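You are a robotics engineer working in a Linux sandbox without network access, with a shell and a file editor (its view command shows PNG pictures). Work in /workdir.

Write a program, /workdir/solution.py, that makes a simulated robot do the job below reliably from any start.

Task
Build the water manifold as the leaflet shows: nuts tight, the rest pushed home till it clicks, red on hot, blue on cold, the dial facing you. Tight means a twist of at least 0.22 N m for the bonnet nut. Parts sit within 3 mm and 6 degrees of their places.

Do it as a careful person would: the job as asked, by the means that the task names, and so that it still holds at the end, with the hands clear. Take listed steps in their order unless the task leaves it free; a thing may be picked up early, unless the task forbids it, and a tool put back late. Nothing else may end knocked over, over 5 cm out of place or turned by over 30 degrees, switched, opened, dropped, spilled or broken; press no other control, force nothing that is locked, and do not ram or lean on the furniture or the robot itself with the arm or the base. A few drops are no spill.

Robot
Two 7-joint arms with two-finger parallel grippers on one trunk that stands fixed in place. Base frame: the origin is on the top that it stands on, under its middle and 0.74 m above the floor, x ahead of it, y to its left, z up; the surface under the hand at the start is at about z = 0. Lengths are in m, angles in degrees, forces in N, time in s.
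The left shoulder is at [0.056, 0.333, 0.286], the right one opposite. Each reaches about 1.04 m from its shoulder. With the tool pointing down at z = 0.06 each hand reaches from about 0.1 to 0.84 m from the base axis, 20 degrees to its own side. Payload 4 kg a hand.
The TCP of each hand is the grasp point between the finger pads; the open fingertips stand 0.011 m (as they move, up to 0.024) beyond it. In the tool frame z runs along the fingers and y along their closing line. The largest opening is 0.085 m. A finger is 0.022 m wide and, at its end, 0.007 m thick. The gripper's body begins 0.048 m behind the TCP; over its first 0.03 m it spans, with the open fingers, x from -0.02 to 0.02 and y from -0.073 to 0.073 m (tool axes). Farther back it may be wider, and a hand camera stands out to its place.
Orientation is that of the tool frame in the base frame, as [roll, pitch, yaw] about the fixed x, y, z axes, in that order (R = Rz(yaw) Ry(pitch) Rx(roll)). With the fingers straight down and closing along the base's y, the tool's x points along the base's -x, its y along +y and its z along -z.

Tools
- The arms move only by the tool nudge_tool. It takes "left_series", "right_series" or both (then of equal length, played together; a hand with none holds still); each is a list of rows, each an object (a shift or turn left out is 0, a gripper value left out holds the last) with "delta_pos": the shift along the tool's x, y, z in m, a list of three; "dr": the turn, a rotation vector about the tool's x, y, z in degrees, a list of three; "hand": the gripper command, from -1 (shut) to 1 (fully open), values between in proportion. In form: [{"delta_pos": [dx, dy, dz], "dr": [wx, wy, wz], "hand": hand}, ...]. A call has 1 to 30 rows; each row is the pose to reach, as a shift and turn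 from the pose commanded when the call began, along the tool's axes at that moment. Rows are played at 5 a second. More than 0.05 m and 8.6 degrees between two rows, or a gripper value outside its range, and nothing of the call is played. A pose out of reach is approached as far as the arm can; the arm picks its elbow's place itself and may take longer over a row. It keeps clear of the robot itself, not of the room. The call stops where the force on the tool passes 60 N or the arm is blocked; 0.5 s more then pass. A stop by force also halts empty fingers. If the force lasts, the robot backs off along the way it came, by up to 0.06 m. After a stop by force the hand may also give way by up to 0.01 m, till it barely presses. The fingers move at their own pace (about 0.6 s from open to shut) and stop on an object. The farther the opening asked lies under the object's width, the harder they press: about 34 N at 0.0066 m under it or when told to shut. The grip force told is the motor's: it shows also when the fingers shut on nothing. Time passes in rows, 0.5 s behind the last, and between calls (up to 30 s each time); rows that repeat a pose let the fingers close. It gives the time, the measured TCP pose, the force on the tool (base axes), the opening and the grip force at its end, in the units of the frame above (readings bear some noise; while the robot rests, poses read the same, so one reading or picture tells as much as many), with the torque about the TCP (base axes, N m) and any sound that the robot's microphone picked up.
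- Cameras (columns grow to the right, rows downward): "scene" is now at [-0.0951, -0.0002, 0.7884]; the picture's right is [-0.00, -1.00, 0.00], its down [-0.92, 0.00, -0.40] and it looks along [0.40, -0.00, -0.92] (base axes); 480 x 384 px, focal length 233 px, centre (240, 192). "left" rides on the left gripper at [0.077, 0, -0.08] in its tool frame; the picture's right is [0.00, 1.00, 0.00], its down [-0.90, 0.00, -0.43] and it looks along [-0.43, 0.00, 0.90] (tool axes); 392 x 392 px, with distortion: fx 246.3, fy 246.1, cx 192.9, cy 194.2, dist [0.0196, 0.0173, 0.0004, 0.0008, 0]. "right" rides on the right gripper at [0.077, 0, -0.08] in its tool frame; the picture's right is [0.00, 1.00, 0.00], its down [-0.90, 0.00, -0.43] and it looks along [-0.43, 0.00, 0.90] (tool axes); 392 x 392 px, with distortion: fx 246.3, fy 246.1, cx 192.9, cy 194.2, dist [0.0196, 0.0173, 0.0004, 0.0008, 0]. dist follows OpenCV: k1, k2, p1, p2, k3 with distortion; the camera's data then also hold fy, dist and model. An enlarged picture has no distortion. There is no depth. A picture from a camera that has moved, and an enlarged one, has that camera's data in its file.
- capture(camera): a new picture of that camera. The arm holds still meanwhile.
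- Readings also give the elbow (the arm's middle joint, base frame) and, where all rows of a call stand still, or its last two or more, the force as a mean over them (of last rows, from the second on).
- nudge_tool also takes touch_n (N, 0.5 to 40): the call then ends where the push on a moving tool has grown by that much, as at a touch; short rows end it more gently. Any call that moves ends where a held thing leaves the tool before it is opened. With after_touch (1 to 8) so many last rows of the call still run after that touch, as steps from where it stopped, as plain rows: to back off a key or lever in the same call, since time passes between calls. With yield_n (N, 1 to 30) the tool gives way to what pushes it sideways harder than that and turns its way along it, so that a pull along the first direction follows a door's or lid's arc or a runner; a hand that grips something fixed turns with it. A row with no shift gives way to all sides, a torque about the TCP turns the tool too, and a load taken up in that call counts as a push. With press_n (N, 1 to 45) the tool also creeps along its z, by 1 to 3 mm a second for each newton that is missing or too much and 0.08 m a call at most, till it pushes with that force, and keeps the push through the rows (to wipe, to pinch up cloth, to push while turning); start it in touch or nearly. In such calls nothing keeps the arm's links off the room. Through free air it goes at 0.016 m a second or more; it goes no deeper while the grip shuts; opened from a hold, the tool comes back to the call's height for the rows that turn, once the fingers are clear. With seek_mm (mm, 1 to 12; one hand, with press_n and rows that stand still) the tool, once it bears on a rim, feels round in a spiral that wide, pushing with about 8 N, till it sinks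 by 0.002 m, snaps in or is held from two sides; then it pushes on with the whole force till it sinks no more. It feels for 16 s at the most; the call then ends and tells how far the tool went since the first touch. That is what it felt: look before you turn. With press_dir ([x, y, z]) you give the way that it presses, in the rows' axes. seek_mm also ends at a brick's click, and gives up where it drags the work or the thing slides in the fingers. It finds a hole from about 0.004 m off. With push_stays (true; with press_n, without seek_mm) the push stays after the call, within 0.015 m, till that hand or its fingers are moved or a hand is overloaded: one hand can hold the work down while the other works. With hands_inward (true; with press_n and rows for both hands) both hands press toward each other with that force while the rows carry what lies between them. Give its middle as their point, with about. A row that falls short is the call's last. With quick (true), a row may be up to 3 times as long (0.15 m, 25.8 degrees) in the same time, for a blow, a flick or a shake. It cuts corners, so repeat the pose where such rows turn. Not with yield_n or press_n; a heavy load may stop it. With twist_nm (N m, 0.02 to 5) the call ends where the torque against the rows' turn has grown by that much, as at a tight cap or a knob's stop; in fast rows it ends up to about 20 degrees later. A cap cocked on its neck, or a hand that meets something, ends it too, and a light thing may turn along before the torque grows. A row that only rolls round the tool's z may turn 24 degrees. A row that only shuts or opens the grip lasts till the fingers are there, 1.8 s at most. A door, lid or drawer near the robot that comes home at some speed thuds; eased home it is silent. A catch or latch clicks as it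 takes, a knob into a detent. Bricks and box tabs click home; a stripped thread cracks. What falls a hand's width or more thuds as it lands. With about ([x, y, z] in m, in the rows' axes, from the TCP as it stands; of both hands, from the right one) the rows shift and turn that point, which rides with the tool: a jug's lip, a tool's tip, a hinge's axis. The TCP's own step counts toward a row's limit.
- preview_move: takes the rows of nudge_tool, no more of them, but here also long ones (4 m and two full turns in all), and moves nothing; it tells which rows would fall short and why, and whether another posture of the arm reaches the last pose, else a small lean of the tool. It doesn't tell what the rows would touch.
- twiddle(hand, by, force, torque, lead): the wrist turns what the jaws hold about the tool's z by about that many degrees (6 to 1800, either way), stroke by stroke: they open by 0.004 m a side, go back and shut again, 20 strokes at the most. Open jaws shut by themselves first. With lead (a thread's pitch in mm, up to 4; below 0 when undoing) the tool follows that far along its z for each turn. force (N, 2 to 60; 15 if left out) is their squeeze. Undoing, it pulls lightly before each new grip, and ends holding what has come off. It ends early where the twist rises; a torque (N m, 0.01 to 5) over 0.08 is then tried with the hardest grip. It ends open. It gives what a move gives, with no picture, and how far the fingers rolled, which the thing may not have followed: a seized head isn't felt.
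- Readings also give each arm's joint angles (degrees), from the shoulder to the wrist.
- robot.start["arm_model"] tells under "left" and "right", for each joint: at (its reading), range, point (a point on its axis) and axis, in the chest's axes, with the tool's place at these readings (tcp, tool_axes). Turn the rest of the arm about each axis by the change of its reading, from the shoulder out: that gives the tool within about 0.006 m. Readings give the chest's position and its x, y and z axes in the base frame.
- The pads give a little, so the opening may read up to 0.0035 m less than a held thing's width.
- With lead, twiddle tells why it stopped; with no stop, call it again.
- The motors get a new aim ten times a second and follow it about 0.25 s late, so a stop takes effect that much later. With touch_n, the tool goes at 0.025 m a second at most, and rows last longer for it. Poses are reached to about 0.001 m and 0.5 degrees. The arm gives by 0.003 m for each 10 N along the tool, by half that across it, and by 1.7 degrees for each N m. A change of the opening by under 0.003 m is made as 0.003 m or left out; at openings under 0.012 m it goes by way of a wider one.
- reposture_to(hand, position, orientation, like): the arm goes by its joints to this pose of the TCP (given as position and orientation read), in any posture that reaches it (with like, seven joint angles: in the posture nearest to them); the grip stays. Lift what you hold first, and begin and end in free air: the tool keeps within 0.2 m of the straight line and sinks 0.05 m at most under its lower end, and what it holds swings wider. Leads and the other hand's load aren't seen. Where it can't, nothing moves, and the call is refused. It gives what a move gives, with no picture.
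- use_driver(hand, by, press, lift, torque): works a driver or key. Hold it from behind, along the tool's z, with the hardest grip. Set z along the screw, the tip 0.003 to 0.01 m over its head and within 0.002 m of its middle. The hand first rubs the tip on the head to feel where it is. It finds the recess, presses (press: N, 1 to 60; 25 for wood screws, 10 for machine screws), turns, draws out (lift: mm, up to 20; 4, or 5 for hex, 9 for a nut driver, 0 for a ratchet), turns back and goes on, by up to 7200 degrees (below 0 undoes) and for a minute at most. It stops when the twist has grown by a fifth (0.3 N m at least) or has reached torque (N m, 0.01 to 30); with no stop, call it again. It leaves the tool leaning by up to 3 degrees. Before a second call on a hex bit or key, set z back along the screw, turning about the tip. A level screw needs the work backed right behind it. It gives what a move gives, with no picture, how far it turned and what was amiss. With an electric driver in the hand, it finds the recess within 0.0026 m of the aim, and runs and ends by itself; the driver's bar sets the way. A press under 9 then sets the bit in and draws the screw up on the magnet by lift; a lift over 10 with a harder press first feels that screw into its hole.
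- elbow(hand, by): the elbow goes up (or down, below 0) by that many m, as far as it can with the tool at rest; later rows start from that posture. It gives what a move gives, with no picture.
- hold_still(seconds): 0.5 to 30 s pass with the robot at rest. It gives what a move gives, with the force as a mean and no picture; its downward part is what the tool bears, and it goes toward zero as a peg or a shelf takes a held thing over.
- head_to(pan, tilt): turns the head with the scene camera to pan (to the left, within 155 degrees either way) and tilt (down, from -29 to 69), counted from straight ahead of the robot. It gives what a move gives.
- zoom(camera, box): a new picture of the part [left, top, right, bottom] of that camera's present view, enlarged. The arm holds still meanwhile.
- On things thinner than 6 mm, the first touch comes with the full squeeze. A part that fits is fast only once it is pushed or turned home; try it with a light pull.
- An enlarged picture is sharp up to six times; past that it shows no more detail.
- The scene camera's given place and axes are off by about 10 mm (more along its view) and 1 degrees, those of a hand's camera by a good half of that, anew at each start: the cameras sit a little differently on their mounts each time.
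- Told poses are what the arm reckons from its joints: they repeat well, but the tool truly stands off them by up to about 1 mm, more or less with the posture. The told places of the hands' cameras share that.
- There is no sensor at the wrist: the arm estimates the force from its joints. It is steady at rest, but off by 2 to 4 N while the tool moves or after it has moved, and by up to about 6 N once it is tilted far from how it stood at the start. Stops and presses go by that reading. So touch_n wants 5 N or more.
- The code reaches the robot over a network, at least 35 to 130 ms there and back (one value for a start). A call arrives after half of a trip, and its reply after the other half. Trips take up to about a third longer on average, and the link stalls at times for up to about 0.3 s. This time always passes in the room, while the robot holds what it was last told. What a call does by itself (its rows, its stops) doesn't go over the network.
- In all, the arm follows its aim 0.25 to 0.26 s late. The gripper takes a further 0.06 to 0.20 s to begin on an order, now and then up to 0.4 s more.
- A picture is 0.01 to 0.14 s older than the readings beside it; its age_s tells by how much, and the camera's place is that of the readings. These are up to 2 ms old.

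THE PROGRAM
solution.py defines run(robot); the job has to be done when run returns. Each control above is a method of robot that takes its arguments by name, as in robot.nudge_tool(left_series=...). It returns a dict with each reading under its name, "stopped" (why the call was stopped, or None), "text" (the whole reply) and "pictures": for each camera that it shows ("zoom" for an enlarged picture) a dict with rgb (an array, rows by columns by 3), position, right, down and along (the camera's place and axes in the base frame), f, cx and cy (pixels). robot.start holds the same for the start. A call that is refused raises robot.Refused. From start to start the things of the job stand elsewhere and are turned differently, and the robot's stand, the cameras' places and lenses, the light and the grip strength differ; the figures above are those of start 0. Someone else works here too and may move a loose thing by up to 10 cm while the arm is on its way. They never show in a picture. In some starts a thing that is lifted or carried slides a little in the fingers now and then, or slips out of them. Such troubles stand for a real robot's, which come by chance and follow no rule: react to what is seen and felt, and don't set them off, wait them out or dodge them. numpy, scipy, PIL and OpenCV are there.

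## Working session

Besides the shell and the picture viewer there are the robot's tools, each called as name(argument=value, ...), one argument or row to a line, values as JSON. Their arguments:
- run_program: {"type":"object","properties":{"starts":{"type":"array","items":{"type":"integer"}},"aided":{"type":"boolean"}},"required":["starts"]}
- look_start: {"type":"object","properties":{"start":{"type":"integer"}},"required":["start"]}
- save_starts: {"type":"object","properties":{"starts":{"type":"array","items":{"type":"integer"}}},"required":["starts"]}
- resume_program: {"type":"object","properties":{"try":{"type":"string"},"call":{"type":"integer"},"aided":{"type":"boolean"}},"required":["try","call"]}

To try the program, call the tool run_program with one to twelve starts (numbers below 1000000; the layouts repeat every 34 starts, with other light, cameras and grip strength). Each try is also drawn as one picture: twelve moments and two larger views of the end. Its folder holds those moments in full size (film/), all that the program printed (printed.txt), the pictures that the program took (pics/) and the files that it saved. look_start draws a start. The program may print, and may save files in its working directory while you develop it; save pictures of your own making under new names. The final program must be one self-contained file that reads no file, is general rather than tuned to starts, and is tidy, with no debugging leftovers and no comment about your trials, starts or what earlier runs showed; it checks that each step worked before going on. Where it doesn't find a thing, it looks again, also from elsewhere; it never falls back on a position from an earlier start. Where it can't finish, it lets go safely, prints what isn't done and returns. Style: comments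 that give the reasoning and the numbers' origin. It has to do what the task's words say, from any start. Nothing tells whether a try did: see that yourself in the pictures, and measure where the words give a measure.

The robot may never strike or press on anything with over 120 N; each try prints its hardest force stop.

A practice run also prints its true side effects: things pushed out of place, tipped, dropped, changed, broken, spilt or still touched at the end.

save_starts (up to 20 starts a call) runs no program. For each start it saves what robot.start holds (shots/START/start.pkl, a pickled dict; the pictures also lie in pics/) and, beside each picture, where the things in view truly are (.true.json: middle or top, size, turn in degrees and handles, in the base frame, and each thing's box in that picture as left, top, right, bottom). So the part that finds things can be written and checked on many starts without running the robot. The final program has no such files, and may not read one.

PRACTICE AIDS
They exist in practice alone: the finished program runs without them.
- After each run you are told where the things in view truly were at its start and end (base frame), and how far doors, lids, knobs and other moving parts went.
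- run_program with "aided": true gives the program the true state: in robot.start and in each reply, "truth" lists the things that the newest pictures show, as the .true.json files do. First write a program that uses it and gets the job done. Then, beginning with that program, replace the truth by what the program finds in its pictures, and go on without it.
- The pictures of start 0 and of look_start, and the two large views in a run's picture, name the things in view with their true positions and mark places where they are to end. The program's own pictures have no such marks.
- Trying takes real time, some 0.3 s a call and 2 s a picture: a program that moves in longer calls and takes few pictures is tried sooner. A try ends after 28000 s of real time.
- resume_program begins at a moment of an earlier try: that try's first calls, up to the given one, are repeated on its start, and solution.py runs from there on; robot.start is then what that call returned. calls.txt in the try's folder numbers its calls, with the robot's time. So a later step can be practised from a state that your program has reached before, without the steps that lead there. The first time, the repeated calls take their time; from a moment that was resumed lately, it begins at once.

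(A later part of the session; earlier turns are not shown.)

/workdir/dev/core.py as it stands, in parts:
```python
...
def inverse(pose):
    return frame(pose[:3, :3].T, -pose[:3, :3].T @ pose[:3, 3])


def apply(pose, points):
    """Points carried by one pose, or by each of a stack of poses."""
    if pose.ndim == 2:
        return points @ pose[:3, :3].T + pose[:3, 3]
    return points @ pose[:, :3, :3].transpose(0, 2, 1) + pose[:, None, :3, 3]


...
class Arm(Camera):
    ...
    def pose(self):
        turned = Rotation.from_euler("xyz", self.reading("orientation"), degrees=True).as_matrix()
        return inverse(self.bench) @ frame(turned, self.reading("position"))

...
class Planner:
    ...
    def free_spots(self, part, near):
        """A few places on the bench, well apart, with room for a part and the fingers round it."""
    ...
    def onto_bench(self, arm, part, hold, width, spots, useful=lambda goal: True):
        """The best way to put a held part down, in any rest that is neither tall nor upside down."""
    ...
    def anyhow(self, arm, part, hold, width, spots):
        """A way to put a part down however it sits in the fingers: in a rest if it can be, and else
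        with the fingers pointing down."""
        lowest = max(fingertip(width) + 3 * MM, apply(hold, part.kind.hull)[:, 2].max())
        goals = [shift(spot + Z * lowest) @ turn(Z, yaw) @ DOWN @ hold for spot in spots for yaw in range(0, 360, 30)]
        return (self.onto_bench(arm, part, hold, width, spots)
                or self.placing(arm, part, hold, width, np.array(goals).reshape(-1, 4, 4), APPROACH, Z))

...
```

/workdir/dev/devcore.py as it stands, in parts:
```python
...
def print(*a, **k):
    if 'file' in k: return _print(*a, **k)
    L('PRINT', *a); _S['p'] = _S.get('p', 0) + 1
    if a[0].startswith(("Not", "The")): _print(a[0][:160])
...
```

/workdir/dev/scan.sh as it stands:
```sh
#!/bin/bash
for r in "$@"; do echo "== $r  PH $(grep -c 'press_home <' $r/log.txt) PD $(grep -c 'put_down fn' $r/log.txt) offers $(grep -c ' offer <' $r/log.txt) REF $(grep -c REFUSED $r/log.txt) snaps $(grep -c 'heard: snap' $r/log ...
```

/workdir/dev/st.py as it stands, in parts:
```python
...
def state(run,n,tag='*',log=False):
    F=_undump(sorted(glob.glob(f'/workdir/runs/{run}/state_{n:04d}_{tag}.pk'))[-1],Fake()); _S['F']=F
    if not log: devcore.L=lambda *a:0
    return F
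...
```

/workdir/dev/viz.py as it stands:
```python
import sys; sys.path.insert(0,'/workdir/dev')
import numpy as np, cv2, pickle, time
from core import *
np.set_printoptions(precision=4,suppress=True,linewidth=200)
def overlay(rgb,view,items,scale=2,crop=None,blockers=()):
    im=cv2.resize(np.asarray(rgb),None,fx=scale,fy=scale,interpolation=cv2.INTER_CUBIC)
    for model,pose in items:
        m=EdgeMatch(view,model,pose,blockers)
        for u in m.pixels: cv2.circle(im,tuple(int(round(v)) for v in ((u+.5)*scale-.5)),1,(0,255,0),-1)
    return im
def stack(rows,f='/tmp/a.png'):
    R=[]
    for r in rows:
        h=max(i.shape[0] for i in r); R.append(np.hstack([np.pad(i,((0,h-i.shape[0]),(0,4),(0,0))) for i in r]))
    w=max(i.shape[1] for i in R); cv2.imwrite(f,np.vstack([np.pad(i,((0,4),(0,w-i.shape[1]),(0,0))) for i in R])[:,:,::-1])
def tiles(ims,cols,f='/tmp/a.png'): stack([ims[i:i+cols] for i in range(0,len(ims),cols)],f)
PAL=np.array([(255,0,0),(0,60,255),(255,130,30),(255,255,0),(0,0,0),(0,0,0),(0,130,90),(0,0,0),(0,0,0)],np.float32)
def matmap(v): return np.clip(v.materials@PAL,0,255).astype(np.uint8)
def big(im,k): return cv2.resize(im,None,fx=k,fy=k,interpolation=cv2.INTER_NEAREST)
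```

run_program(
  starts=[352,353,354,355,356,357,358,359,360,361,362,363],
)

```text
start 352: the program ran to its end; ended at 1582 s after 472 calls; force stops 0; side effects: none; picture: runs/033_start352/film.png
truly, at the start (base frame, m): valve cartridge middle [0.154, 0.212, 0.026], turned 124.0 degrees; valve cartridge middle [0.234, 0.617, 0.026], turned 29.0 degrees; valve cartridge middle [0.076, -0.052, 0.026], turned 125.0 degrees; valve cartridge middle [0.517, -0.109, 0.026], turned 62.0 degrees; bonnet nut middle [0.487, 0.28, 0.008], turned 73.0 degrees; red valve wheel middle [0.071, 0.174, 0.01], turned 70.0 degrees; red pipe stub middle [0.238, -0.057, 0.016], turned -90.0 degrees; bonnet nut middle [0.207, 0.556, 0.008], turned -150.0 degrees; red valve wheel middle [0.318, -0.263, 0.01], turned 28.0 degrees; red pipe stub middle [0.238, 0.349, 0.016], turned -90.0 degrees; bonnet nut middle [0.253, 0.231, 0.008], turned -164.0 degrees; blue pipe stub middle [0.238, -0.101, 0.016], turned -90.0 degrees; bonnet nut middle [0.227, 0.1, 0.008], turned -21.0 degrees; blue valve wheel middle [0.117, -0.182, 0.01], turned 77.0 degrees; blue pipe stub middle [0.238, 0.393, 0.016], turned -90.0 degrees; hammer arrester middle [0.293, 0.492, 0.013], turned 142.0 degrees
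truly, at the end (base frame, m): valve cartridge middle [0.374, 0.281, 0.088], turned -58.0 degrees; bonnet nut middle [0.375, 0.213, 0.082], turned -94.0 degrees; red valve wheel middle [0.374, 0.281, 0.112], turned -83.0 degrees; red pipe stub middle [0.299, 0.213, 0.046], turned 90.0 degrees; bonnet nut middle [0.375, 0.28, 0.082], turned -170.0 degrees; red valve wheel middle [0.375, 0.213, 0.112], turned -170.0 degrees; red pipe stub middle [0.299, 0.28, 0.046], turned -90.0 degrees; bonnet nut middle [0.375, 0.077, 0.082], turned 28.0 degrees; blue valve wheel middle [0.375, 0.077, 0.112], turned 122.0 degrees; blue pipe stub middle [0.299, 0.01, 0.046], turned 90.0 degrees; bonnet nut middle [0.375, 0.01, 0.082], turned 178.0 degrees; blue valve wheel middle [0.375, 0.01, 0.112], turned -150.0 degrees; blue pipe stub middle [0.299, 0.077, 0.046], turned 90.0 degrees; hammer arrester middle [0.375, 0.345, 0.111], turned -100.0 degrees; hammer arrester middle [0.375, -0.055, 0.111], turned -23.0 degrees; pressure gauge middle [0.375, 0.142, 0.107], turned -90.0 degrees
The dial is 0.9 degrees from facing the front.
The manifold is built.
calls 472 clock 1582 real 1139

start 353: the program ran to its end; ended at 1716 s after 534 calls; force stops 0; side effects: none; picture: runs/033_start353/film.png
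truly, at the start (base frame, m): valve cartridge middle [0.508, 0.368, 0.026], turned -35.0 degrees; valve cartridge middle [0.204, 0.149, 0.026], turned 160.0 degrees; valve cartridge middle [0.199, -0.049, 0.026], turned 118.0 degrees; valve cartridge middle [0.385, -0.277, 0.026], turned -42.0 degrees; bonnet nut middle [0.107, 0.123, 0.008], turned 113.0 degrees; red valve wheel middle [0.022, 0.438, 0.01], turned -76.0 degrees; red pipe stub middle [0.188, -0.207, 0.016], turned -90.0 degrees; bonnet nut middle [0.183, 0.08, 0.008], turned -150.0 degrees; red valve wheel middle [0.412, -0.159, 0.01], turned -143.0 degrees; red pipe stub middle [0.188, 0.199, 0.016], turned -90.0 degrees; blue valve wheel middle [0.398, 0.438, 0.01], turned 162.0 degrees; blue pipe stub middle [0.188, -0.251, 0.016], turned -90.0 degrees; bonnet nut middle [0.279, -0.456, 0.008], turned 3.0 degrees; blue valve wheel middle [0.242, -0.296, 0.01], turned -92.0 degrees; blue pipe stub middle [0.188, 0.243, 0.016], turned -90.0 degrees; hammer arrester middle [0.429, 0.052, 0.013], turned 98.0 degrees
truly, at the end (base frame, m): valve cartridge middle [0.325, 0.13, 0.088], turned -39.0 degrees; bonnet nut middle [0.325, 0.13, 0.082], turned -57.0 degrees; red valve wheel middle [0.325, 0.13, 0.112], turned -137.0 degrees; red pipe stub middle [0.249, 0.063, 0.046], turned -90.0 degrees; bonnet nut middle [0.325, 0.063, 0.082], turned 41.0 degrees; red valve wheel middle [0.325, 0.063, 0.112], turned -85.0 degrees; red pipe stub middle [0.249, 0.13, 0.046], turned 90.0 degrees; blue valve wheel middle [0.325, -0.073, 0.112], turned -85.0 degrees; blue pipe stub middle [0.249, -0.14, 0.046], turned 90.0 degrees; blue valve wheel middle [0.325, -0.14, 0.112], turned 12.0 degrees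; blue pipe stub middle [0.249, -0.073, 0.046], turned -90.0 degrees; hammer arrester middle [0.325, 0.195, 0.111], turned 112.0 degrees; hammer arrester middle [0.325, -0.205, 0.111], turned -48.0 degrees; pressure gauge middle [0.325, -0.008, 0.107], turned -90.0 degrees
The dial is 0.6 degrees from facing the front.
The manifold is built.
calls 534 clock 1716 real 1147

start 354: the program ran to its end; ended at 1411 s after 458 calls; force stops 0; side effects: none; picture: runs/033_start354/film.png
truly, at the start (base frame, m): valve cartridge middle [0.201, 0.043, 0.026], turned -68.0 degrees; valve cartridge middle [0.622, 0.156, 0.026], turned 53.0 degrees; valve cartridge middle [0.229, -0.613, 0.026], turned 21.0 degrees; valve cartridge middle [0.508, -0.16, 0.026], turned 73.0 degrees; bonnet nut middle [0.458, -0.094, 0.008], turned -78.0 degrees; red valve wheel middle [0.055, 0.223, 0.01], turned 48.0 degrees; red pipe stub middle [0.238, -0.307, 0.016], turned -90.0 degrees; bonnet nut middle [0.263, 0.046, 0.008], turned 109.0 degrees; red valve wheel middle [0.401, -0.611, 0.01], turned 82.0 degrees; red pipe stub middle [0.238, 0.099, 0.016], turned -90.0 degrees; bonnet nut middle [0.279, -0.442, 0.008], turned -176.0 degrees; blue valve wheel middle [0.253, 0.218, 0.01], turned -69.0 degrees; blue pipe stub middle [0.238, -0.351, 0.016], turned -90.0 degrees; bonnet nut middle [0.498, -0.495, 0.008], turned -109.0 degrees; blue valve wheel middle [0.17, -0.488, 0.01], turned -3.0 degrees; blue pipe stub middle [0.238, 0.143, 0.016], turned -90.0 degrees
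truly, at the end (base frame, m): valve cartridge middle [0.375, 0.03, 0.088], turned -104.0 degrees; valve cartridge middle [0.375, -0.172, 0.088], turned 116.0 degrees; bonnet nut middle [0.375, -0.037, 0.082], turned 114.0 degrees; red valve wheel middle [0.375, 0.03, 0.112], turned 171.0 degrees; red pipe stub middle [0.299, -0.037, 0.046], turned 90.0 degrees; bonnet nut middle [0.375, 0.03, 0.082], turned 11.0 degrees; red valve wheel middle [0.375, -0.037, 0.112], turned -115.0 degrees; red pipe stub middle [0.299, 0.03, 0.046], turned 90.0 degrees; bonnet nut middle [0.375, -0.173, 0.082], turned -169.0 degrees; blue valve wheel middle [0.375, -0.172, 0.112], turned 62.0 degrees; blue pipe stub middle [0.299, -0.24, 0.046], turned -90.0 degrees; bonnet nut middle [0.375, -0.24, 0.082], turned 31.0 degrees; blue valve wheel middle [0.375, -0.24, 0.112], turned 0.0 degrees; blue pipe stub middle [0.299, -0.173, 0.046], turned -90.0 degrees; hammer arrester middle [0.375, 0.095, 0.111], turned 99.0 degrees; hammer arrester middle [0.375, -0.305, 0.111], turned -111.0 degrees
The dial is 0.2 degrees from facing the front.
The manifold is built.
calls 458 clock 1411 real 973

start 355: the program ran to its end; ended at 1376 s after 428 calls; force stops 0; side effects: none; picture: runs/033_start355/film.png
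truly, at the start (base frame, m): valve cartridge middle [0.452, 0.335, 0.026], turned 128.0 degrees; valve cartridge middle [0.241, 0.176, 0.026], turned 23.0 degrees; valve cartridge middle [0.474, -0.115, 0.026], turned 64.0 degrees; valve cartridge middle [0.293, -0.634, 0.026], turned 63.0 degrees; bonnet nut middle [0.634, 0.107, 0.008], turned 78.0 degrees; red valve wheel middle [0.151, 0.265, 0.01], turned 17.0 degrees; red pipe stub middle [0.238, -0.357, 0.016], turned -90.0 degrees; bonnet nut middle [0.221, -0.002, 0.008], turned -89.0 degrees; red valve wheel middle [0.241, -0.302, 0.01], turned -128.0 degrees; red pipe stub middle [0.238, 0.049, 0.016], turned -90.0 degrees; bonnet nut middle [0.127, -0.071, 0.008], turned -29.0 degrees; blue valve wheel middle [0.207, -0.12, 0.01], turned 120.0 degrees; blue pipe stub middle [0.238, -0.401, 0.016], turned -90.0 degrees; bonnet nut middle [0.525, -0.468, 0.008], turned -26.0 degrees; blue valve wheel middle [0.406, -0.592, 0.01], turned 175.0 degrees; blue pipe stub middle [0.238, 0.093, 0.016], turned -90.0 degrees
truly, at the end (base frame, m): valve cartridge middle [0.376, -0.02, 0.088], turned 127.0 degrees; valve cartridge middle [0.375, -0.223, 0.088], turned -180.0 degrees; valve cartridge middle [0.375, -0.29, 0.088], turned 21.0 degrees; bonnet nut middle [0.375, -0.02, 0.082], turned -87.0 degrees; red valve wheel middle [0.376, -0.02, 0.112], turned 140.0 degrees; red pipe stub middle [0.299, -0.087, 0.046], turned -90.0 degrees; bonnet nut middle [0.375, -0.087, 0.082], turned 175.0 degrees; red valve wheel middle [0.375, -0.087, 0.112], turned -41.0 degrees; red pipe stub middle [0.299, -0.02, 0.046], turned 90.0 degrees; bonnet nut middle [0.375, -0.223, 0.082], turned 100.0 degrees;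 blue valve wheel middle [0.375, -0.223, 0.112], turned -12.0 degrees; blue pipe stub middle [0.299, -0.29, 0.046], turned -90.0 degrees; bonnet nut middle [0.375, -0.29, 0.082], turned -92.0 degrees; blue valve wheel middle [0.375, -0.29, 0.112], turned 173.0 degrees; blue pipe stub middle [0.299, -0.223, 0.046], turned 90.0 degrees; hammer arrester middle [0.375, 0.045, 0.111], turned 97.0 degrees
The dial is 0.3 degrees from facing the front.
The manifold is built.
calls 428 clock 1376 real 984

start 356: the program ran to its end; ended at 1470 s after 463 calls; force stops 0; side effects: none; picture: runs/033_start356/film.png
truly, at the start (base frame, m): valve cartridge middle [0.065, 0.244, 0.026], turned -162.0 degrees; valve cartridge middle [0.225, -0.334, 0.01], turned 156.0 degrees; valve cartridge middle [0.326, -0.175, 0.026], turned -138.0 degrees; bonnet nut middle [0.303, 0.452, 0.008], turned -39.0 degrees; red valve wheel middle [0.25, 0.191, 0.01], turned 107.0 degrees; red pipe stub middle [0.238, -0.057, 0.016], turned -90.0 degrees; bonnet nut middle [0.269, 0.27, 0.008], turned 154.0 degrees; red valve wheel middle [0.174, 0.076, 0.01], turned 62.0 degrees; red pipe stub middle [0.238, 0.349, 0.016], turned -90.0 degrees; bonnet nut middle [0.464, 0.038, 0.008], turned 36.0 degrees; blue valve wheel middle [0.47, 0.226, 0.01], turned -70.0 degrees; blue pipe stub middle [0.238, -0.101, 0.016], turned -90.0 degrees; bonnet nut middle [0.095, 0.069, 0.008], turned -110.0 degrees; blue valve wheel middle [0.126, -0.082, 0.01], turned -2.0 degrees; blue pipe stub middle [0.238, 0.393, 0.016], turned -90.0 degrees; hammer arrester middle [0.361, 0.648, 0.013], turned 166.0 degrees
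truly, at the end (base frame, m): bonnet nut middle [0.375, 0.28, 0.082], turned -135.0 degrees; red valve wheel middle [0.375, 0.281, 0.112], turned 148.0 degrees; red pipe stub middle [0.299, 0.213, 0.046], turned 90.0 degrees; bonnet nut middle [0.375, 0.213, 0.082], turned -88.0 degrees; red valve wheel middle [0.375, 0.214, 0.112], turned -62.0 degrees; red pipe stub middle [0.299, 0.28, 0.046], turned 90.0 degrees; bonnet nut middle [0.375, 0.01, 0.082], turned -130.0 degrees; blue valve wheel middle [0.375, 0.077, 0.112], turned -35.0 degrees; blue pipe stub middle [0.299, 0.01, 0.046], turned 90.0 degrees; bonnet nut middle [0.375, 0.077, 0.082], turned 148.0 degrees; blue valve wheel middle [0.375, 0.01, 0.112], turned -77.0 degrees; blue pipe stub middle [0.299, 0.077, 0.046], turned 90.0 degrees; hammer arrester middle [0.375, 0.345, 0.111], turned 126.0 degrees; hammer arrester middle [0.375, -0.055, 0.111], turned -38.0 degrees; pressure gauge middle [0.375, 0.142, 0.107], turned -90.0 degrees
The dial is 0.1 degrees from facing the front.
The manifold is built.
calls 463 clock 1470 real 943

start 357: the program ran to its end; ended at 1541 s after 473 calls; force stops 0; side effects: none; picture: runs/033_start357/film.png
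truly, at the start (base frame, m): valve cartridge middle [0.503, 0.14, 0.026], turned 119.0 degrees; valve cartridge middle [0.11, 0.222, 0.026], turned 106.0 degrees; valve cartridge middle [0.14, -0.285, 0.026], turned -59.0 degrees; valve cartridge middle [0.483, 0.035, 0.026], turned -164.0 degrees; bonnet nut middle [0.276, 0.44, 0.008], turned 177.0 degrees; red valve wheel middle [0.332, 0.568, 0.01], turned -142.0 degrees; red pipe stub middle [0.238, -0.157, 0.016], turned -90.0 degrees; bonnet nut middle [0.489, 0.279, 0.008], turned -33.0 degrees; red valve wheel middle [0.402, -0.405, 0.01], turned -102.0 degrees; red pipe stub middle [0.238, 0.249, 0.016], turned -90.0 degrees; bonnet nut middle [0.456, -0.132, 0.008], turned -113.0 degrees; blue valve wheel middle [0.351, 0.498, 0.01], turned -110.0 degrees; blue pipe stub middle [0.238, -0.201, 0.016], turned -90.0 degrees; bonnet nut middle [0.264, 0.037, 0.008], turned -163.0 degrees; blue valve wheel middle [0.238, -0.432, 0.01], turned -168.0 degrees; blue pipe stub middle [0.238, 0.293, 0.016], turned -90.0 degrees
truly, at the end (base frame, m): valve cartridge middle [0.375, 0.114, 0.088], turned -40.0 degrees; valve cartridge middle [0.376, -0.09, 0.088], turned 84.0 degrees; valve cartridge middle [0.375, -0.022, 0.088], turned -135.0 degrees; bonnet nut middle [0.375, 0.18, 0.082], turned 85.0 degrees; red valve wheel middle [0.374, 0.181, 0.112], turned -69.0 degrees; red pipe stub middle [0.299, 0.113, 0.046], turned 90.0 degrees; bonnet nut middle [0.375, 0.113, 0.082], turned 164.0 degrees; red valve wheel middle [0.375, 0.114, 0.112], turned 38.0 degrees; red pipe stub middle [0.299, 0.18, 0.046], turned 90.0 degrees; bonnet nut middle [0.375, -0.09, 0.082], turned 87.0 degrees; blue valve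 wheel middle [0.375, -0.022, 0.112], turned -81.0 degrees; blue pipe stub middle [0.299, -0.09, 0.046], turned -90.0 degrees; bonnet nut middle [0.375, -0.023, 0.082], turned 27.0 degrees; blue valve wheel middle [0.376, -0.09, 0.112], turned -25.0 degrees; blue pipe stub middle [0.299, -0.023, 0.046], turned 90.0 degrees; hammer arrester middle [0.375, 0.245, 0.111], turned -39.0 degrees
The dial is 1.2 degrees from facing the front.
The manifold is built.
calls 473 clock 1540 real 1075

start 358: the program ran to its end; ended at 1533 s after 455 calls; force stops 0; side effects: none; picture: runs/033_start358/film.png
truly, at the start (base frame, m): valve cartridge middle [0.138, 0.241, 0.026], turned -110.0 degrees; valve cartridge middle [0.594, 0.174, 0.026], turned 134.0 degrees; valve cartridge middle [0.256, -0.628, 0.026], turned -171.0 degrees; bonnet nut middle [0.403, 0.319, 0.008], turned 155.0 degrees; red valve wheel middle [0.178, -0.2, 0.01], turned 2.0 degrees; red pipe stub middle [0.238, -0.357, 0.016], turned -90.0 degrees; bonnet nut middle [0.296, 0.287, 0.008], turned -23.0 degrees; red valve wheel middle [0.332, -0.646, 0.01], turned 163.0 degrees; red pipe stub middle [0.238, 0.049, 0.016], turned -90.0 degrees; bonnet nut middle [0.287, -0.531, 0.008], turned 176.0 degrees; blue valve wheel middle [0.185, 0.187, 0.01], turned 115.0 degrees; blue pipe stub middle [0.238, -0.401, 0.016], turned -90.0 degrees; bonnet nut middle [0.397, -0.629, 0.008], turned 158.0 degrees; blue valve wheel middle [0.083, -0.245, 0.01], turned 17.0 degrees; blue pipe stub middle [0.238, 0.093, 0.016], turned -90.0 degrees; hammer arrester middle [0.354, 0.355, 0.013], turned 87.0 degrees
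truly, at the end (base frame, m): valve cartridge middle [0.375, -0.02, 0.088], turned 9.0 degrees; valve cartridge middle [0.375, -0.087, 0.088], turned 34.0 degrees; bonnet nut middle [0.375, -0.02, 0.082], turned 140.0 degrees; red valve wheel middle [0.375, -0.02, 0.112], turned 65.0 degrees; red pipe stub middle [0.299, -0.087, 0.046], turned 90.0 degrees; bonnet nut middle [0.375, -0.087, 0.082], turned 169.0 degrees; red valve wheel middle [0.375, -0.087, 0.112], turned 166.0 degrees; red pipe stub middle [0.299, -0.02, 0.046], turned -90.0 degrees; blue valve wheel middle [0.376, -0.223, 0.112], turned -105.0 degrees; blue pipe stub middle [0.299, -0.29, 0.046], turned 90.0 degrees; blue valve wheel middle [0.375, -0.29, 0.112], turned 86.0 degrees; blue pipe stub middle [0.299, -0.223, 0.046], turned 90.0 degrees; hammer arrester middle [0.375, 0.045, 0.111], turned -157.0 degrees; hammer arrester middle [0.375, -0.355, 0.111], turned 53.0 degrees; pressure gauge middle [0.375, -0.158, 0.107], turned -90.0 degrees
The dial is 0.1 degrees from facing the front.
The manifold is built.
calls 455 clock 1533 real 1105

start 359: the program ran to its end; ended at 1481 s after 472 calls; force stops 0; side effects: none; picture: runs/033_start359/film.png
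truly, at the start (base frame, m): valve cartridge middle [0.25, -0.021, 0.026], turned 169.0 degrees; valve cartridge middle [0.296, 0.286, 0.026], turned 135.0 degrees; valve cartridge middle [0.355, -0.433, 0.026], turned 169.0 degrees; valve cartridge middle [0.484, -0.608, 0.026], turned 66.0 degrees; bonnet nut middle [0.196, -0.024, 0.008], turned 100.0 degrees; red valve wheel middle [0.198, 0.223, 0.01], turned -141.0 degrees; red pipe stub middle [0.238, -0.357, 0.016], turned -90.0 degrees; bonnet nut middle [0.345, 0.115, 0.008], turned 22.0 degrees; red valve wheel middle [0.296, -0.505, 0.01], turned 31.0 degrees; red pipe stub middle [0.238, 0.049, 0.016], turned -90.0 degrees; bonnet nut middle [0.208, -0.231, 0.008], turned -106.0 degrees; blue valve wheel middle [0.059, 0.224, 0.01], turned -91.0 degrees; blue pipe stub middle [0.238, -0.401, 0.016], turned -90.0 degrees; bonnet nut middle [0.484, -0.537, 0.008], turned -112.0 degrees; blue pipe stub middle [0.238, 0.093, 0.016], turned -90.0 degrees; hammer arrester middle [0.398, 0.371, 0.013], turned -12.0 degrees
truly, at the end (base frame, m): valve cartridge middle [0.375, -0.019, 0.088], turned -59.0 degrees; red valve wheel middle [0.375, -0.019, 0.112], turned -12.0 degrees; red pipe stub middle [0.299, -0.087, 0.046], turned -90.0 degrees; bonnet nut middle [0.375, -0.02, 0.082], turned 1.0 degrees; red valve wheel middle [0.375, -0.087, 0.112], turned -171.0 degrees; red pipe stub middle [0.299, -0.02, 0.046], turned 90.0 degrees; bonnet nut middle [0.375, -0.223, 0.082], turned -62.0 degrees; blue valve wheel middle [0.375, -0.223, 0.112], turned 12.0 degrees; blue pipe stub middle [0.299, -0.29, 0.046], turned 90.0 degrees; bonnet nut middle [0.375, -0.29, 0.082], turned 31.0 degrees;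 blue valve wheel middle [0.375, -0.29, 0.112], turned -63.0 degrees; blue pipe stub middle [0.299, -0.223, 0.046], turned 90.0 degrees; hammer arrester middle [0.375, 0.045, 0.111], turned 52.0 degrees; hammer arrester middle [0.375, -0.355, 0.111], turned -126.0 degrees; pressure gauge middle [0.375, -0.158, 0.107], turned -90.0 degrees
The dial is 0.4 degrees from facing the front.
The manifold is built.
calls 472 clock 1481 real 960

start 360: the program ran to its end; ended at 1566 s after 491 calls; force stops 0; side effects: none; picture: runs/033_start360/film.png
truly, at the start (base frame, m): valve cartridge middle [0.166, 0.235, 0.026], turned -41.0 degrees; valve cartridge middle [0.473, 0.205, 0.026], turned 53.0 degrees; valve cartridge middle [0.32, -0.523, 0.026], turned 9.0 degrees; valve cartridge middle [0.467, -0.181, 0.026], turned -114.0 degrees; bonnet nut middle [0.224, 0.298, 0.008], turned -120.0 degrees; red valve wheel middle [0.211, -0.14, 0.01], turned 159.0 degrees; red pipe stub middle [0.238, -0.357, 0.016], turned -90.0 degrees; bonnet nut middle [0.145, 0.104, 0.008], turned -136.0 degrees; red valve wheel middle [0.0, -0.433, 0.01], turned 60.0 degrees; red pipe stub middle [0.238, 0.049, 0.016], turned -90.0 degrees; bonnet nut middle [0.229, -0.47, 0.008], turned 107.0 degrees; blue valve wheel middle [0.251, -0.026, 0.01], turned -168.0 degrees; blue pipe stub middle [0.238, -0.401, 0.016], turned -90.0 degrees; bonnet nut middle [0.223, -0.536, 0.008], turned 102.0 degrees; blue valve wheel middle [0.399, -0.667, 0.01], turned 150.0 degrees; blue pipe stub middle [0.238, 0.093, 0.016], turned -90.0 degrees
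truly, at the end (base frame, m): valve cartridge middle [0.375, -0.087, 0.088], turned 90.0 degrees; valve cartridge middle [0.374, -0.223, 0.088], turned -63.0 degrees; bonnet nut middle [0.375, -0.02, 0.082], turned 77.0 degrees; red valve wheel middle [0.375, -0.021, 0.112], turned -134.0 degrees; red pipe stub middle [0.299, -0.087, 0.046], turned 90.0 degrees; bonnet nut middle [0.375, -0.087, 0.082], turned 57.0 degrees; red valve wheel middle [0.375, -0.087, 0.112], turned -127.0 degrees; red pipe stub middle [0.299, -0.02, 0.046], turned 90.0 degrees; bonnet nut middle [0.375, -0.223, 0.082], turned 91.0 degrees; blue valve wheel middle [0.374, -0.223, 0.112], turned 59.0 degrees; blue pipe stub middle [0.299, -0.29, 0.046], turned -90.0 degrees; bonnet nut middle [0.375, -0.29, 0.082], turned 96.0 degrees; blue valve wheel middle [0.375, -0.29, 0.112], turned 28.0 degrees; blue pipe stub middle [0.299, -0.223, 0.046], turned 90.0 degrees; hammer arrester middle [0.375, 0.045, 0.111], turned 67.0 degrees; hammer arrester middle [0.375, -0.355, 0.111], turned -24.0 degrees
The dial is 0.2 degrees from facing the front.
The manifold is built.
calls 491 clock 1566 real 1115

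start 361: the program ran to its end; ended at 1587 s after 516 calls; force stops 0; side effects: none; picture: runs/033_start361/film.png
truly, at the start (base frame, m): valve cartridge middle [0.634, 0.206, 0.026], turned 137.0 degrees; valve cartridge middle [0.139, 0.185, 0.026], turned 84.0 degrees; valve cartridge middle [0.592, -0.408, 0.026], turned -30.0 degrees; valve cartridge middle [0.331, -0.48, 0.026], turned -137.0 degrees; bonnet nut middle [0.263, 0.002, 0.008], turned -146.0 degrees; red valve wheel middle [0.216, 0.24, 0.01], turned -3.0 degrees; red pipe stub middle [0.238, -0.257, 0.016], turned -90.0 degrees; bonnet nut middle [0.173, 0.389, 0.008], turned 169.0 degrees; red valve wheel middle [0.27, -0.161, 0.01], turned -7.0 degrees; red pipe stub middle [0.238, 0.149, 0.016], turned -90.0 degrees; bonnet nut middle [0.453, -0.323, 0.008], turned 74.0 degrees; blue valve wheel middle [0.117, -0.097, 0.01], turned 43.0 degrees; blue pipe stub middle [0.238, -0.301, 0.016], turned -90.0 degrees; bonnet nut middle [0.447, -0.559, 0.008], turned -103.0 degrees; blue valve wheel middle [0.256, -0.375, 0.01], turned -4.0 degrees; blue pipe stub middle [0.238, 0.193, 0.016], turned -90.0 degrees
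truly, at the end (base frame, m): valve cartridge middle [0.375, 0.08, 0.088], turned -43.0 degrees; bonnet nut middle [0.375, 0.013, 0.082], turned 43.0 degrees; red valve wheel middle [0.375, 0.08, 0.112], turned 144.0 degrees; red pipe stub middle [0.299, 0.013, 0.046], turned -90.0 degrees; bonnet nut middle [0.375, 0.08, 0.082], turned 0.0 degrees; red valve wheel middle [0.375, 0.013, 0.112], turned 54.0 degrees; red pipe stub middle [0.299, 0.08, 0.046], turned -90.0 degrees; blue valve wheel middle [0.375, -0.123, 0.112], turned -30.0 degrees; blue pipe stub middle [0.299, -0.19, 0.046], turned 90.0 degrees; blue valve wheel middle [0.376, -0.19, 0.112], turned -59.0 degrees; blue pipe stub middle [0.299, -0.123, 0.046], turned 90.0 degrees; hammer arrester middle [0.375, 0.145, 0.111], turned -157.0 degrees; hammer arrester middle [0.375, -0.255, 0.111], turned -38.0 degrees; pressure gauge middle [0.375, -0.058, 0.107], turned -90.0 degrees
The dial is 0.8 degrees from facing the front.
The manifold is built.
calls 516 clock 1587 real 1168

start 362: the program ran to its end; ended at 1524 s after 469 calls; force stops 0; side effects: none; picture: runs/033_start362/film.png
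truly, at the start (base frame, m): valve cartridge middle [0.239, 0.479, 0.026], turned 48.0 degrees; valve cartridge middle [0.224, 0.284, 0.026], turned -170.0 degrees; valve cartridge middle [0.524, -0.331, 0.026], turned 101.0 degrees; bonnet nut middle [0.337, 0.594, 0.008], turned -34.0 degrees; red valve wheel middle [0.462, 0.264, 0.01], turned 68.0 degrees; red pipe stub middle [0.238, -0.057, 0.016], turned -90.0 degrees; red valve wheel middle [0.327, -0.333, 0.01], turned -68.0 degrees; red pipe stub middle [0.238, 0.349, 0.016], turned -90.0 degrees; bonnet nut middle [0.239, 0.225, 0.008], turned 96.0 degrees; blue valve wheel middle [0.102, 0.248, 0.01], turned -104.0 degrees; blue pipe stub middle [0.238, -0.101, 0.016], turned -90.0 degrees; bonnet nut middle [0.448, -0.118, 0.008], turned 23.0 degrees; blue valve wheel middle [0.292, -0.201, 0.01], turned 158.0 degrees; blue pipe stub middle [0.238, 0.393, 0.016], turned -90.0 degrees; hammer arrester middle [0.152, 0.568, 0.013], turned -129.0 degrees; hammer arrester middle [0.473, 0.113, 0.013], turned -166.0 degrees
truly, at the end (base frame, m): valve cartridge middle [0.375, 0.281, 0.088], turned -47.0 degrees; valve cartridge middle [0.374, 0.213, 0.088], turned -12.0 degrees; bonnet nut middle [0.375, 0.28, 0.082], turned 157.0 degrees; red valve wheel middle [0.375, 0.281, 0.112], turned -177.0 degrees; red pipe stub middle [0.299, 0.213, 0.046], turned 90.0 degrees; red valve wheel middle [0.374, 0.213, 0.112], turned 77.0 degrees; red pipe stub middle [0.299, 0.28, 0.046], turned -90.0 degrees; bonnet nut middle [0.375, 0.077, 0.082], turned -71.0 degrees; blue valve wheel middle [0.376, 0.077, 0.112], turned 72.0 degrees; blue pipe stub middle [0.299, 0.01, 0.046], turned 90.0 degrees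; bonnet nut middle [0.375, 0.01, 0.082], turned 3.0 degrees; blue valve wheel middle [0.375, 0.01, 0.112], turned -84.0 degrees; blue pipe stub middle [0.299, 0.077, 0.046], turned 90.0 degrees; hammer arrester middle [0.375, 0.345, 0.111], turned 53.0 degrees; hammer arrester middle [0.375, -0.055, 0.111], turned -34.0 degrees; pressure gauge middle [0.375, 0.142, 0.107], turned -90.0 degrees
The dial is 0.1 degrees from facing the front.
The manifold is built.
calls 469 clock 1524 real 1184

start 363: the program ran to its end; ended at 1419 s after 418 calls; force stops 0; side effects: none; picture: runs/033_start363/film.png
truly, at the start (base frame, m): valve cartridge middle [0.137, -0.232, 0.026], turned -166.0 degrees; valve cartridge middle [0.324, 0.073, 0.026], turned -41.0 degrees; valve cartridge middle [0.552, -0.164, 0.026], turned 168.0 degrees; valve cartridge middle [0.813, -0.415, 0.026], turned -97.0 degrees; bonnet nut middle [0.004, -0.142, 0.008], turned -103.0 degrees; red valve wheel middle [0.218, 0.093, 0.01], turned 7.0 degrees; red pipe stub middle [0.421, -0.367, 0.016], turned -45.0 degrees; bonnet nut middle [0.223, 0.247, 0.008], turned 30.0 degrees; red valve wheel middle [0.39, -0.516, 0.01], turned -169.0 degrees; red pipe stub middle [0.134, -0.08, 0.016], turned -45.0 degrees; bonnet nut middle [0.507, -0.496, 0.008], turned -163.0 degrees; blue valve wheel middle [0.269, -0.245, 0.01], turned -22.0 degrees; blue pipe stub middle [0.452, -0.398, 0.016], turned -45.0 degrees; bonnet nut middle [0.489, -0.601, 0.008], turned 135.0 degrees; blue pipe stub middle [0.103, -0.049, 0.016], turned -45.0 degrees; hammer arrester middle [0.075, 0.203, 0.013], turned -64.0 degrees
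truly, at the end (base frame, m): valve cartridge middle [0.28, -0.032, 0.088], turned -64.0 degrees; valve cartridge middle [0.423, -0.176, 0.088], turned -98.0 degrees; valve cartridge middle [0.471, -0.222, 0.088], turned 47.0 degrees; bonnet nut middle [0.327, -0.079, 0.082], turned 86.0 degrees; red valve wheel middle [0.28, -0.032, 0.112], turned 86.0 degrees; red pipe stub middle [0.238, -0.156, 0.017], turned 133.0 degrees; bonnet nut middle [0.279, -0.032, 0.082], turned -140.0 degrees; red valve wheel middle [0.327, -0.08, 0.112], turned 12.0 degrees; red pipe stub middle [0.226, -0.086, 0.046], turned -45.0 degrees; bonnet nut middle [0.423, -0.175, 0.082], turned 24.0 degrees; blue valve wheel middle [0.423, -0.176, 0.112], turned 168.0 degrees; blue pipe stub middle [0.452, -0.398, 0.016], turned -45.0 degrees; bonnet nut middle [0.47, -0.223, 0.082], turned -32.0 degrees; blue valve wheel middle [0.471, -0.222, 0.112], turned 105.0 degrees; blue pipe stub middle [0.101, -0.051, 0.016], turned -45.0 degrees; hammer arrester middle [0.075, 0.203, 0.013], turned -64.0 degrees
Not done: the red pipe stub at y = 68 mm, the blue pipe stub at y = -68 mm, the blue pipe stub at y = -135 mm, the hammer arrester at y = 200 mm, the hammer arr
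calls 418 clock 1419 real 1024
```

```bash
cd /workdir && dev/scan.sh runs/033_start3* | cut -c1-130; n=$(grep -n "put_in <stub@68>" runs/033_start363/log.txt | head -1 | cut -d: -f1); sed -n "$((n-14)),$((n+70))p" runs/033_start363/log.txt | grep -v -E "travel|measure_hold|view (right|left)|local_shift" | cut -c1-190
```

```text
== runs/033_start352  PH 3 PD 1 offers 23 REF 0 snaps 11 nuts 720 386 720 374 720 373 720 371  
== runs/033_start353  PH 3 PD 3 offers 20 REF 0 snaps 11 nuts 720 362 720 386 720 376 720 353  
352: 164    606   548  PRINT Setback: a bonnet nut slipped out of the fingers.
944: 433   1460   992  PRINT Setback: a pressure gauge slipped out of the fingers.
1014: 466   1553  1051  PRINT Setback: a pressure gauge slipped out of the fingers.
1033: 474   1574  1061  PRINT Setback: the pressure gauge at y = -3 mm has not stayed in its seat.
== runs/033_start354  PH 3 PD 1 offers 22 REF 0 snaps 11 nuts 720 355 720 354 720 392 720 352  
869: 370   1202   859  PRINT Setback: a hammer arrester slipped out of the fingers.
== runs/033_start355  PH 4 PD 0 offers 19 REF 0 snaps 11 nuts 720 373 720 366 720 354 720 370  
== runs/033_start356  PH 5 PD 1 offers 19 REF 0 snaps 11 nuts 720 341 720 366 720 369 720 376  
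== runs/033_start357  PH 3 PD 2 offers 21 REF 0 snaps 11 nuts 720 370 720 381 720 354 720 370  
555: 246    977   783  PRINT Setback: the fingers did not get hold of a blue valve wheel.
687: 300   1121   857  PRINT Setback: the red pipe stub has shifted in the fingers, and is to be taken anew.
860: 372   1308   949  PRINT Setback: the blue pipe stub has shifted in the fingers, and is to be taken anew.
1066: 465   1521  1065    PRINT The dial is 1.2 degrees from facing the front.
== runs/033_start358  PH 2 PD 1 offers 19 REF 0 snaps 11 nuts 720 363 720 351 720 369 720 370  
== runs/033_start359  PH 2 PD 1 offers 19 REF 1 snaps 11 nuts 720 363 720 370 720 379 720 331  
298: 139    444   413  PRINT Setback: a bonnet nut slipped out of the fingers.
375: 172    607   512  PRINT Setback: a bonnet nut slipped out of the fingers.
397: 185    632   525  PRINT Setback: the fingers did not get hold of a bonnet nut.
471: 217    794   610  PRINT Setback: a bonnet nut slipped out of the fingers.
== runs/033_start360  PH 3 PD 1 offers 28 REF 0 snaps 11 nuts 720 380 720 352 720 372 720 331  
127:  74    228   397  PRINT Setback: the left arm was stopped: stopped (left hand): the held thing left the tool; the commanded p
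128:  74    228   397  PRINT Setback: a valve cartridge slipped out of the fingers.
== runs/033_start361  PH 4 PD 3 offers 20 REF 1 snaps 11 nuts 720 356 720 380 720 374 720 371  
827: 365   1208   931  PRINT Setback: the blue pipe stub has shifted in the fingers, and is to be taken anew.
1024: 455   1416  1061  PRINT Setback: a pressure gauge slipped out of the fingers.
== runs/033_start362  PH 3 PD 1 offers 19 REF 0 snaps 11 nuts 720 363 720 363 720 373 720 363  
== runs/033_start363  PH 2 PD 38 offers 14 REF 0 snaps 5 nuts 720 364 720 378 720 386 720 370  
793: 368   1309   965  PRINT Setback: the red pipe stub has shifted in the fingers, and is to be taken anew.
799: 369   1311   966  PRINT Setback: the red pipe stub sits too badly in the fingers.
805: 370   1313   967  PRINT Setback: the red pipe stub sits too badly in the fingers.
811: 371   1315   968  PRINT Setback: the red pipe stub sits too badly in the fingers.
817: 372   1316   969  PRINT Setback: the red pipe stub sits too badly in the fingers.
823: 373   1318   970  PRINT Setback: the red pipe stub sits too badly in the fingers.
829: 374   1320   971  PRINT Setback: the red pipe stub sits too badly in the fingers.
835: 375   1322   972  PRINT Setback: the red pipe stub sits too badly in the fingers.
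841: 376   1324   974  PRINT Setback: the red pipe stub sits too badly in the fingers.
847: 377   1326   975  PRINT Setback: the red pipe stub sits too badly in the fingers.
853: 378   1328   976  PRINT Setback: the red pipe stub sits too badly in the fingers.
859: 379   1330   977  PRINT Setback: the red pipe stub sits too badly in the fingers.
 358   1288   952    still_there right <red pipe stub lying [-136.5 -201.6   16. ] s0.92>
 359   1288   954    =still_there True 
 360   1290   955    . nudge r n3  p[-135.3 -201.9   98.1] gap 32.0 f[-0.9 -0.6 -2.5]
 361   1294   956    . nudge r n16 {'touch_n': 8} p[-136.6 -201.6   29.2] gap 32.0 f[-0.3 -0.6 -2.6]
 362   1296   957    . nudge r n2  p[-136.5 -201.9   29.2] gap 15.5 f[ 0.3 -0.4 -2.7]
 362   1296   957    hold_at_rest Plan(0.8 right <red pipe stub lying [-136.2 -201.9   16. ] s0.83> w16 tilt 0/30)
 363   1296   957      judge settle red pipe stub moved [ 0.9 -0.1  0. ] turned [-0.4  0.   0. ] score 0.58 seen 1.00
 363   1296   957    =hold_at_rest Held([[-48.9   0.5  13. ] z[1.0, -0.01, 0.0]] n12 True) 
 364   1298   958    . nudge r n6  p[-136.1 -201.9  110.6] gap 15.5 f[ 1.2 -0.2 -4.1]
 364   1298   958  =pick True 
 364   1298   958  put_in <stub@68>
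 364   1298   958    offer <stub@68> (0, 0)
 364   1298   958      carry fn 0.0328 [-1000.     0.     0.]
 367   1308   965          like moved [-0. -0.  0.] turned 0.0 score 0.64
 367   1308   965          like moved [ 0.1 -0.8  1.4] turned 1.4 score 0.90
 367   1308   965          like moved [ 0.3 -3.5  6. ] turned 3.1 score 0.93
 367   1308   965      =carry ([[-25.5  67.9  45.6] z[-1.0, 0.0, 0.0]], view) 
 368   1309   965      . nudge r n3  p[-121.6   61.6   56.7] gap 15.5 f[ 2.  -0.1 -2.7]
 368   1309   965    !offer: the red pipe stub has shifted in the fingers, and is to be taken anew
 368   1309   965  !put_in: the red pipe stub has shifted in the fingers, and is to be taken anew
 368   1309   965  PRINT Setback: the red pipe stub has shifted in the fingers, and is to be taken anew.
 369   1311   966  . nudge r n6 {'touch_n': 20} p[-122.4   61.2   77.2] gap 15.5 f[-0.8  0.4 -5.8]
 369   1311   966  put_down fn
 369   1311   966    carry fn 0.07 [   0.    0. 1000.]
 369   1311   966    !carry: the red pipe stub sits too badly in the fingers
 369   1311   966  !put_down: the red pipe stub sits too badly in the fingers
 369   1311   966  PRINT Setback: the red pipe stub sits too badly in the fingers.
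 370   1313   967  . nudge r n7 {'touch_n': 20} p[-122.4   61.5   96.9] gap 15.5 f[-0.4  0.6 -5.9]
 370   1313   967  put_down fn
 370   1313   967    carry fn 0.07 [   0.    0. 1000.]
 370   1313   967    !carry: the red pipe stub sits too badly in the fingers
 370   1313   967  !put_down: the red pipe stub sits too badly in the fingers
 370   1313   967  PRINT Setback: the red pipe stub sits too badly in the fingers.
 371   1315   968  . nudge r n7 {'touch_n': 20} p[-122.    60.9  117.3] gap 15.5 f[-1.1 -1.4 -5.7]
 371   1315   968  put_down fn
 371   1315   968    carry fn 0.07 [   0.    0. 1000.]
 371   1315   968    !carry: the red pipe stub sits too badly in the fingers
 371   1315   968  !put_down: the red pipe stub sits too badly in the fingers
 371   1315   968  PRINT Setback: the red pipe stub sits too badly in the fingers.
 372   1316   969  . nudge r n6 {'touch_n': 20} p[-121.8   61.3  137.2] gap 15.5 f[-0.4 -0.4 -5.8]
 372   1316   969  put_down fn
 372   1316   969    carry fn 0.07 [   0.    0. 1000.]
 372   1316   969    !carry: the red pipe stub sits too badly in the fingers
 372   1316   969  !put_down: the red pipe stub sits too badly in the fingers
 372   1316   969  PRINT Setback: the red pipe stub sits too badly in the fingers.
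 373   1318   970  . nudge r n6 {'touch_n': 20} p[-122.    60.9  157.1] gap 15.5 f[-0.5  0.1 -4.8]
 373   1318   970  put_down fn
 373   1318   970    carry fn 0.07 [   0.    0. 1000.]
 373   1318   970    !carry: the red pipe stub sits too badly in the fingers
 373   1318   970  !put_down: the red pipe stub sits too badly in the fingers
 373   1318   970  PRINT Setback: the red pipe stub sits too badly in the fingers.
 374   1320   971  . nudge r n6 {'touch_n': 20} p[-122.2   60.6  176.8] gap 15.5 f[-0.2  0.2 -6.1]
 374   1320   971  put_down fn
 374   1320   971    carry fn 0.07 [   0.    0. 1000.]
 374   1320   971    !carry: the red pipe stub sits too badly in the fingers
 374   1320   971  !put_down: the red pipe stub sits too badly in the fingers
 374   1320   971  PRINT Setback: the red pipe stub sits too badly in the fingers.
 375   1322   972  . nudge r n6 {'touch_n': 20} p[-121.9   60.9  196.9] gap 15.5 f[-0.6  0.3 -5.2]
 375   1322   972  put_down fn
 375   1322   972    carry fn 0.07 [   0.    0. 1000.]
 375   1322   972    !carry: the red pipe stub sits too badly in the fingers
 375   1322   972  !put_down: the red pipe stub sits too badly in the fingers
 375   1322   972  PRINT Setback: the red pipe stub sits too badly in the fingers.
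 376   1324   973  . nudge r n6 {'touch_n': 20} p[-122.    60.7  216.7] gap 15.5 f[-0.8  0.1 -5.3]
 376   1324   973  put_down fn
 376   1324   973    carry fn 0.07 [   0.    0. 1000.]
 376   1324   973    !carry: the red pipe stub sits too badly in the fingers
 376   1324   973  !put_down: the red pipe stub sits too badly in the fingers
 376   1324   974  PRINT Setback: the red pipe stub sits too badly in the fingers.
 377   1326   975  . nudge r n6 {'touch_n': 20} p[-122.    60.8  236.4] gap 15.5 f[-0.4 -0.9 -4.9]
 377   1326   975  put_down fn
 377   1326   975    carry fn 0.07 [   0.    0. 1000.]
 377   1326   975    !carry: the red pipe stub sits too badly in the fingers
 377   1326   975  !put_down: the red pipe stub sits too badly in the fingers
 377   1326   975  PRINT Setback: the red pipe stub sits too badly in the fingers.
 378   1328   976  . nudge r n7 {'touch_n': 20} p[-122.1   61.3  257.1] gap 15.5 f[-0.1 -0.8 -5.5]
 378   1328   976  put_down fn
```

View /workdir/runs/033_start363/film.png

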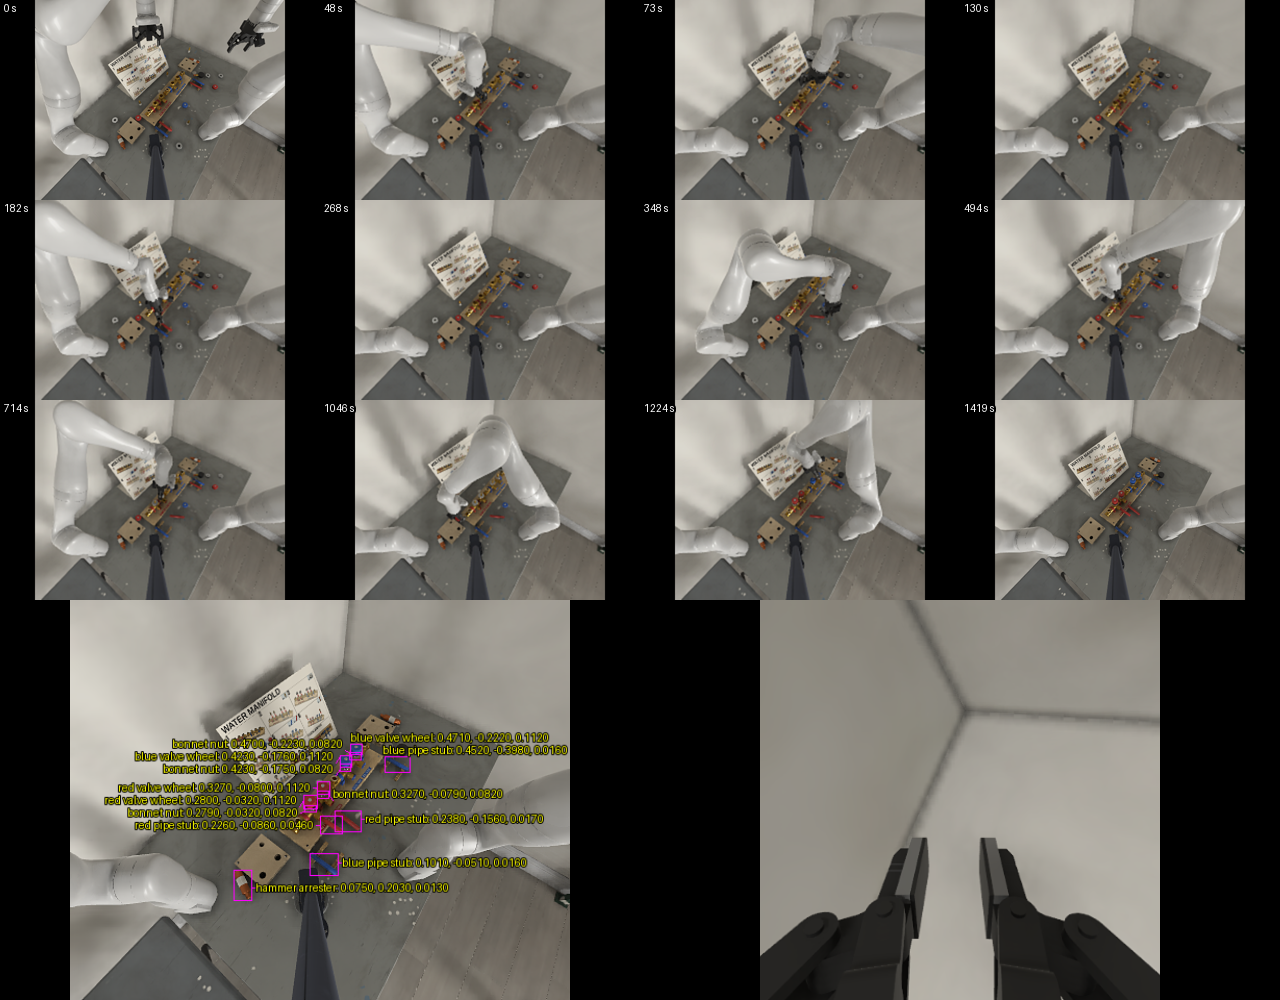

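```bash
cd /workdir && ls runs/033_start363/state_03[67]* | head -5; sed -n 1,12p dev/py; grep -n "def state" -A8 dev/viz.py; dev/py <<'E'
import glob
F=state('033_start363',369)
arm,part,hold,width,*_=F.held
print(arm.name, hold.round(3), width)
P=F.planner; R=F.room
spots=P.free_spots(part, arm.pose[:3,3]); print(np.array(spots)*1000)
print('shoulders',[apply(inverse(a.bench),a.shoulder)*1000 for a in R.arms], 'mast', apply(inverse(arm.bench),np.zeros(3))*1000)
print([ (p.kind.name,(p.centre*1000).round()) for p in R.loose])
for s in spots:
    print(s*1000, P.onto_bench(arm,part,hold,width,[s]) is not None, P.anyhow(arm,part,hold,width,[s]) is not None)
E
```

```text
runs/033_start363/state_0368_adv.pk
runs/033_start363/state_0368_fail.pk
runs/033_start363/state_0369_adv.pk
runs/033_start363/state_0369_fail.pk
runs/033_start363/state_0370_adv.pk
#!/bin/bash
cd /workdir; { echo "import sys; sys.path.insert(0,'/workdir/dev'); from st import *"; cat; } > /tmp/_s.py; python /tmp/_s.py "$@"
right [[-0.059 -0.006  0.998 -0.049]
 [-0.002 -1.    -0.006  0.   ]
 [ 0.998 -0.002  0.059  0.003]
 [ 0.     0.     0.     1.   ]] 0.016
[[-180.   40.    0.]
 [-180.  -60.    0.]
 [-240.  120.    0.]
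 [-260. -140.    0.]
 [-260.  220.    0.]]
shoulders [array([101.1209, 545.7733, 284.9914]), array([-365.0628,   79.3668,  285.5798])] mast [-173.6349  354.1747   -0.5769]
[('pressure gauge', array([-105., -313.,   11.])), ('hammer arrester', array([ 22., 443.,  13.])), ('blue pipe stub', array([-137., -246.,   16.])), ('blue pipe stub', array([-140.,  248.,   16.])), ('hammer arrester', array([   5., -450.,   13.]))]
[-180.   40.    0.] False False
[-180.  -60.    0.] False False
[-240.  120.    0.] False False
[-260. -140.    0.] False False
[-260.  220.    0.] False False
```

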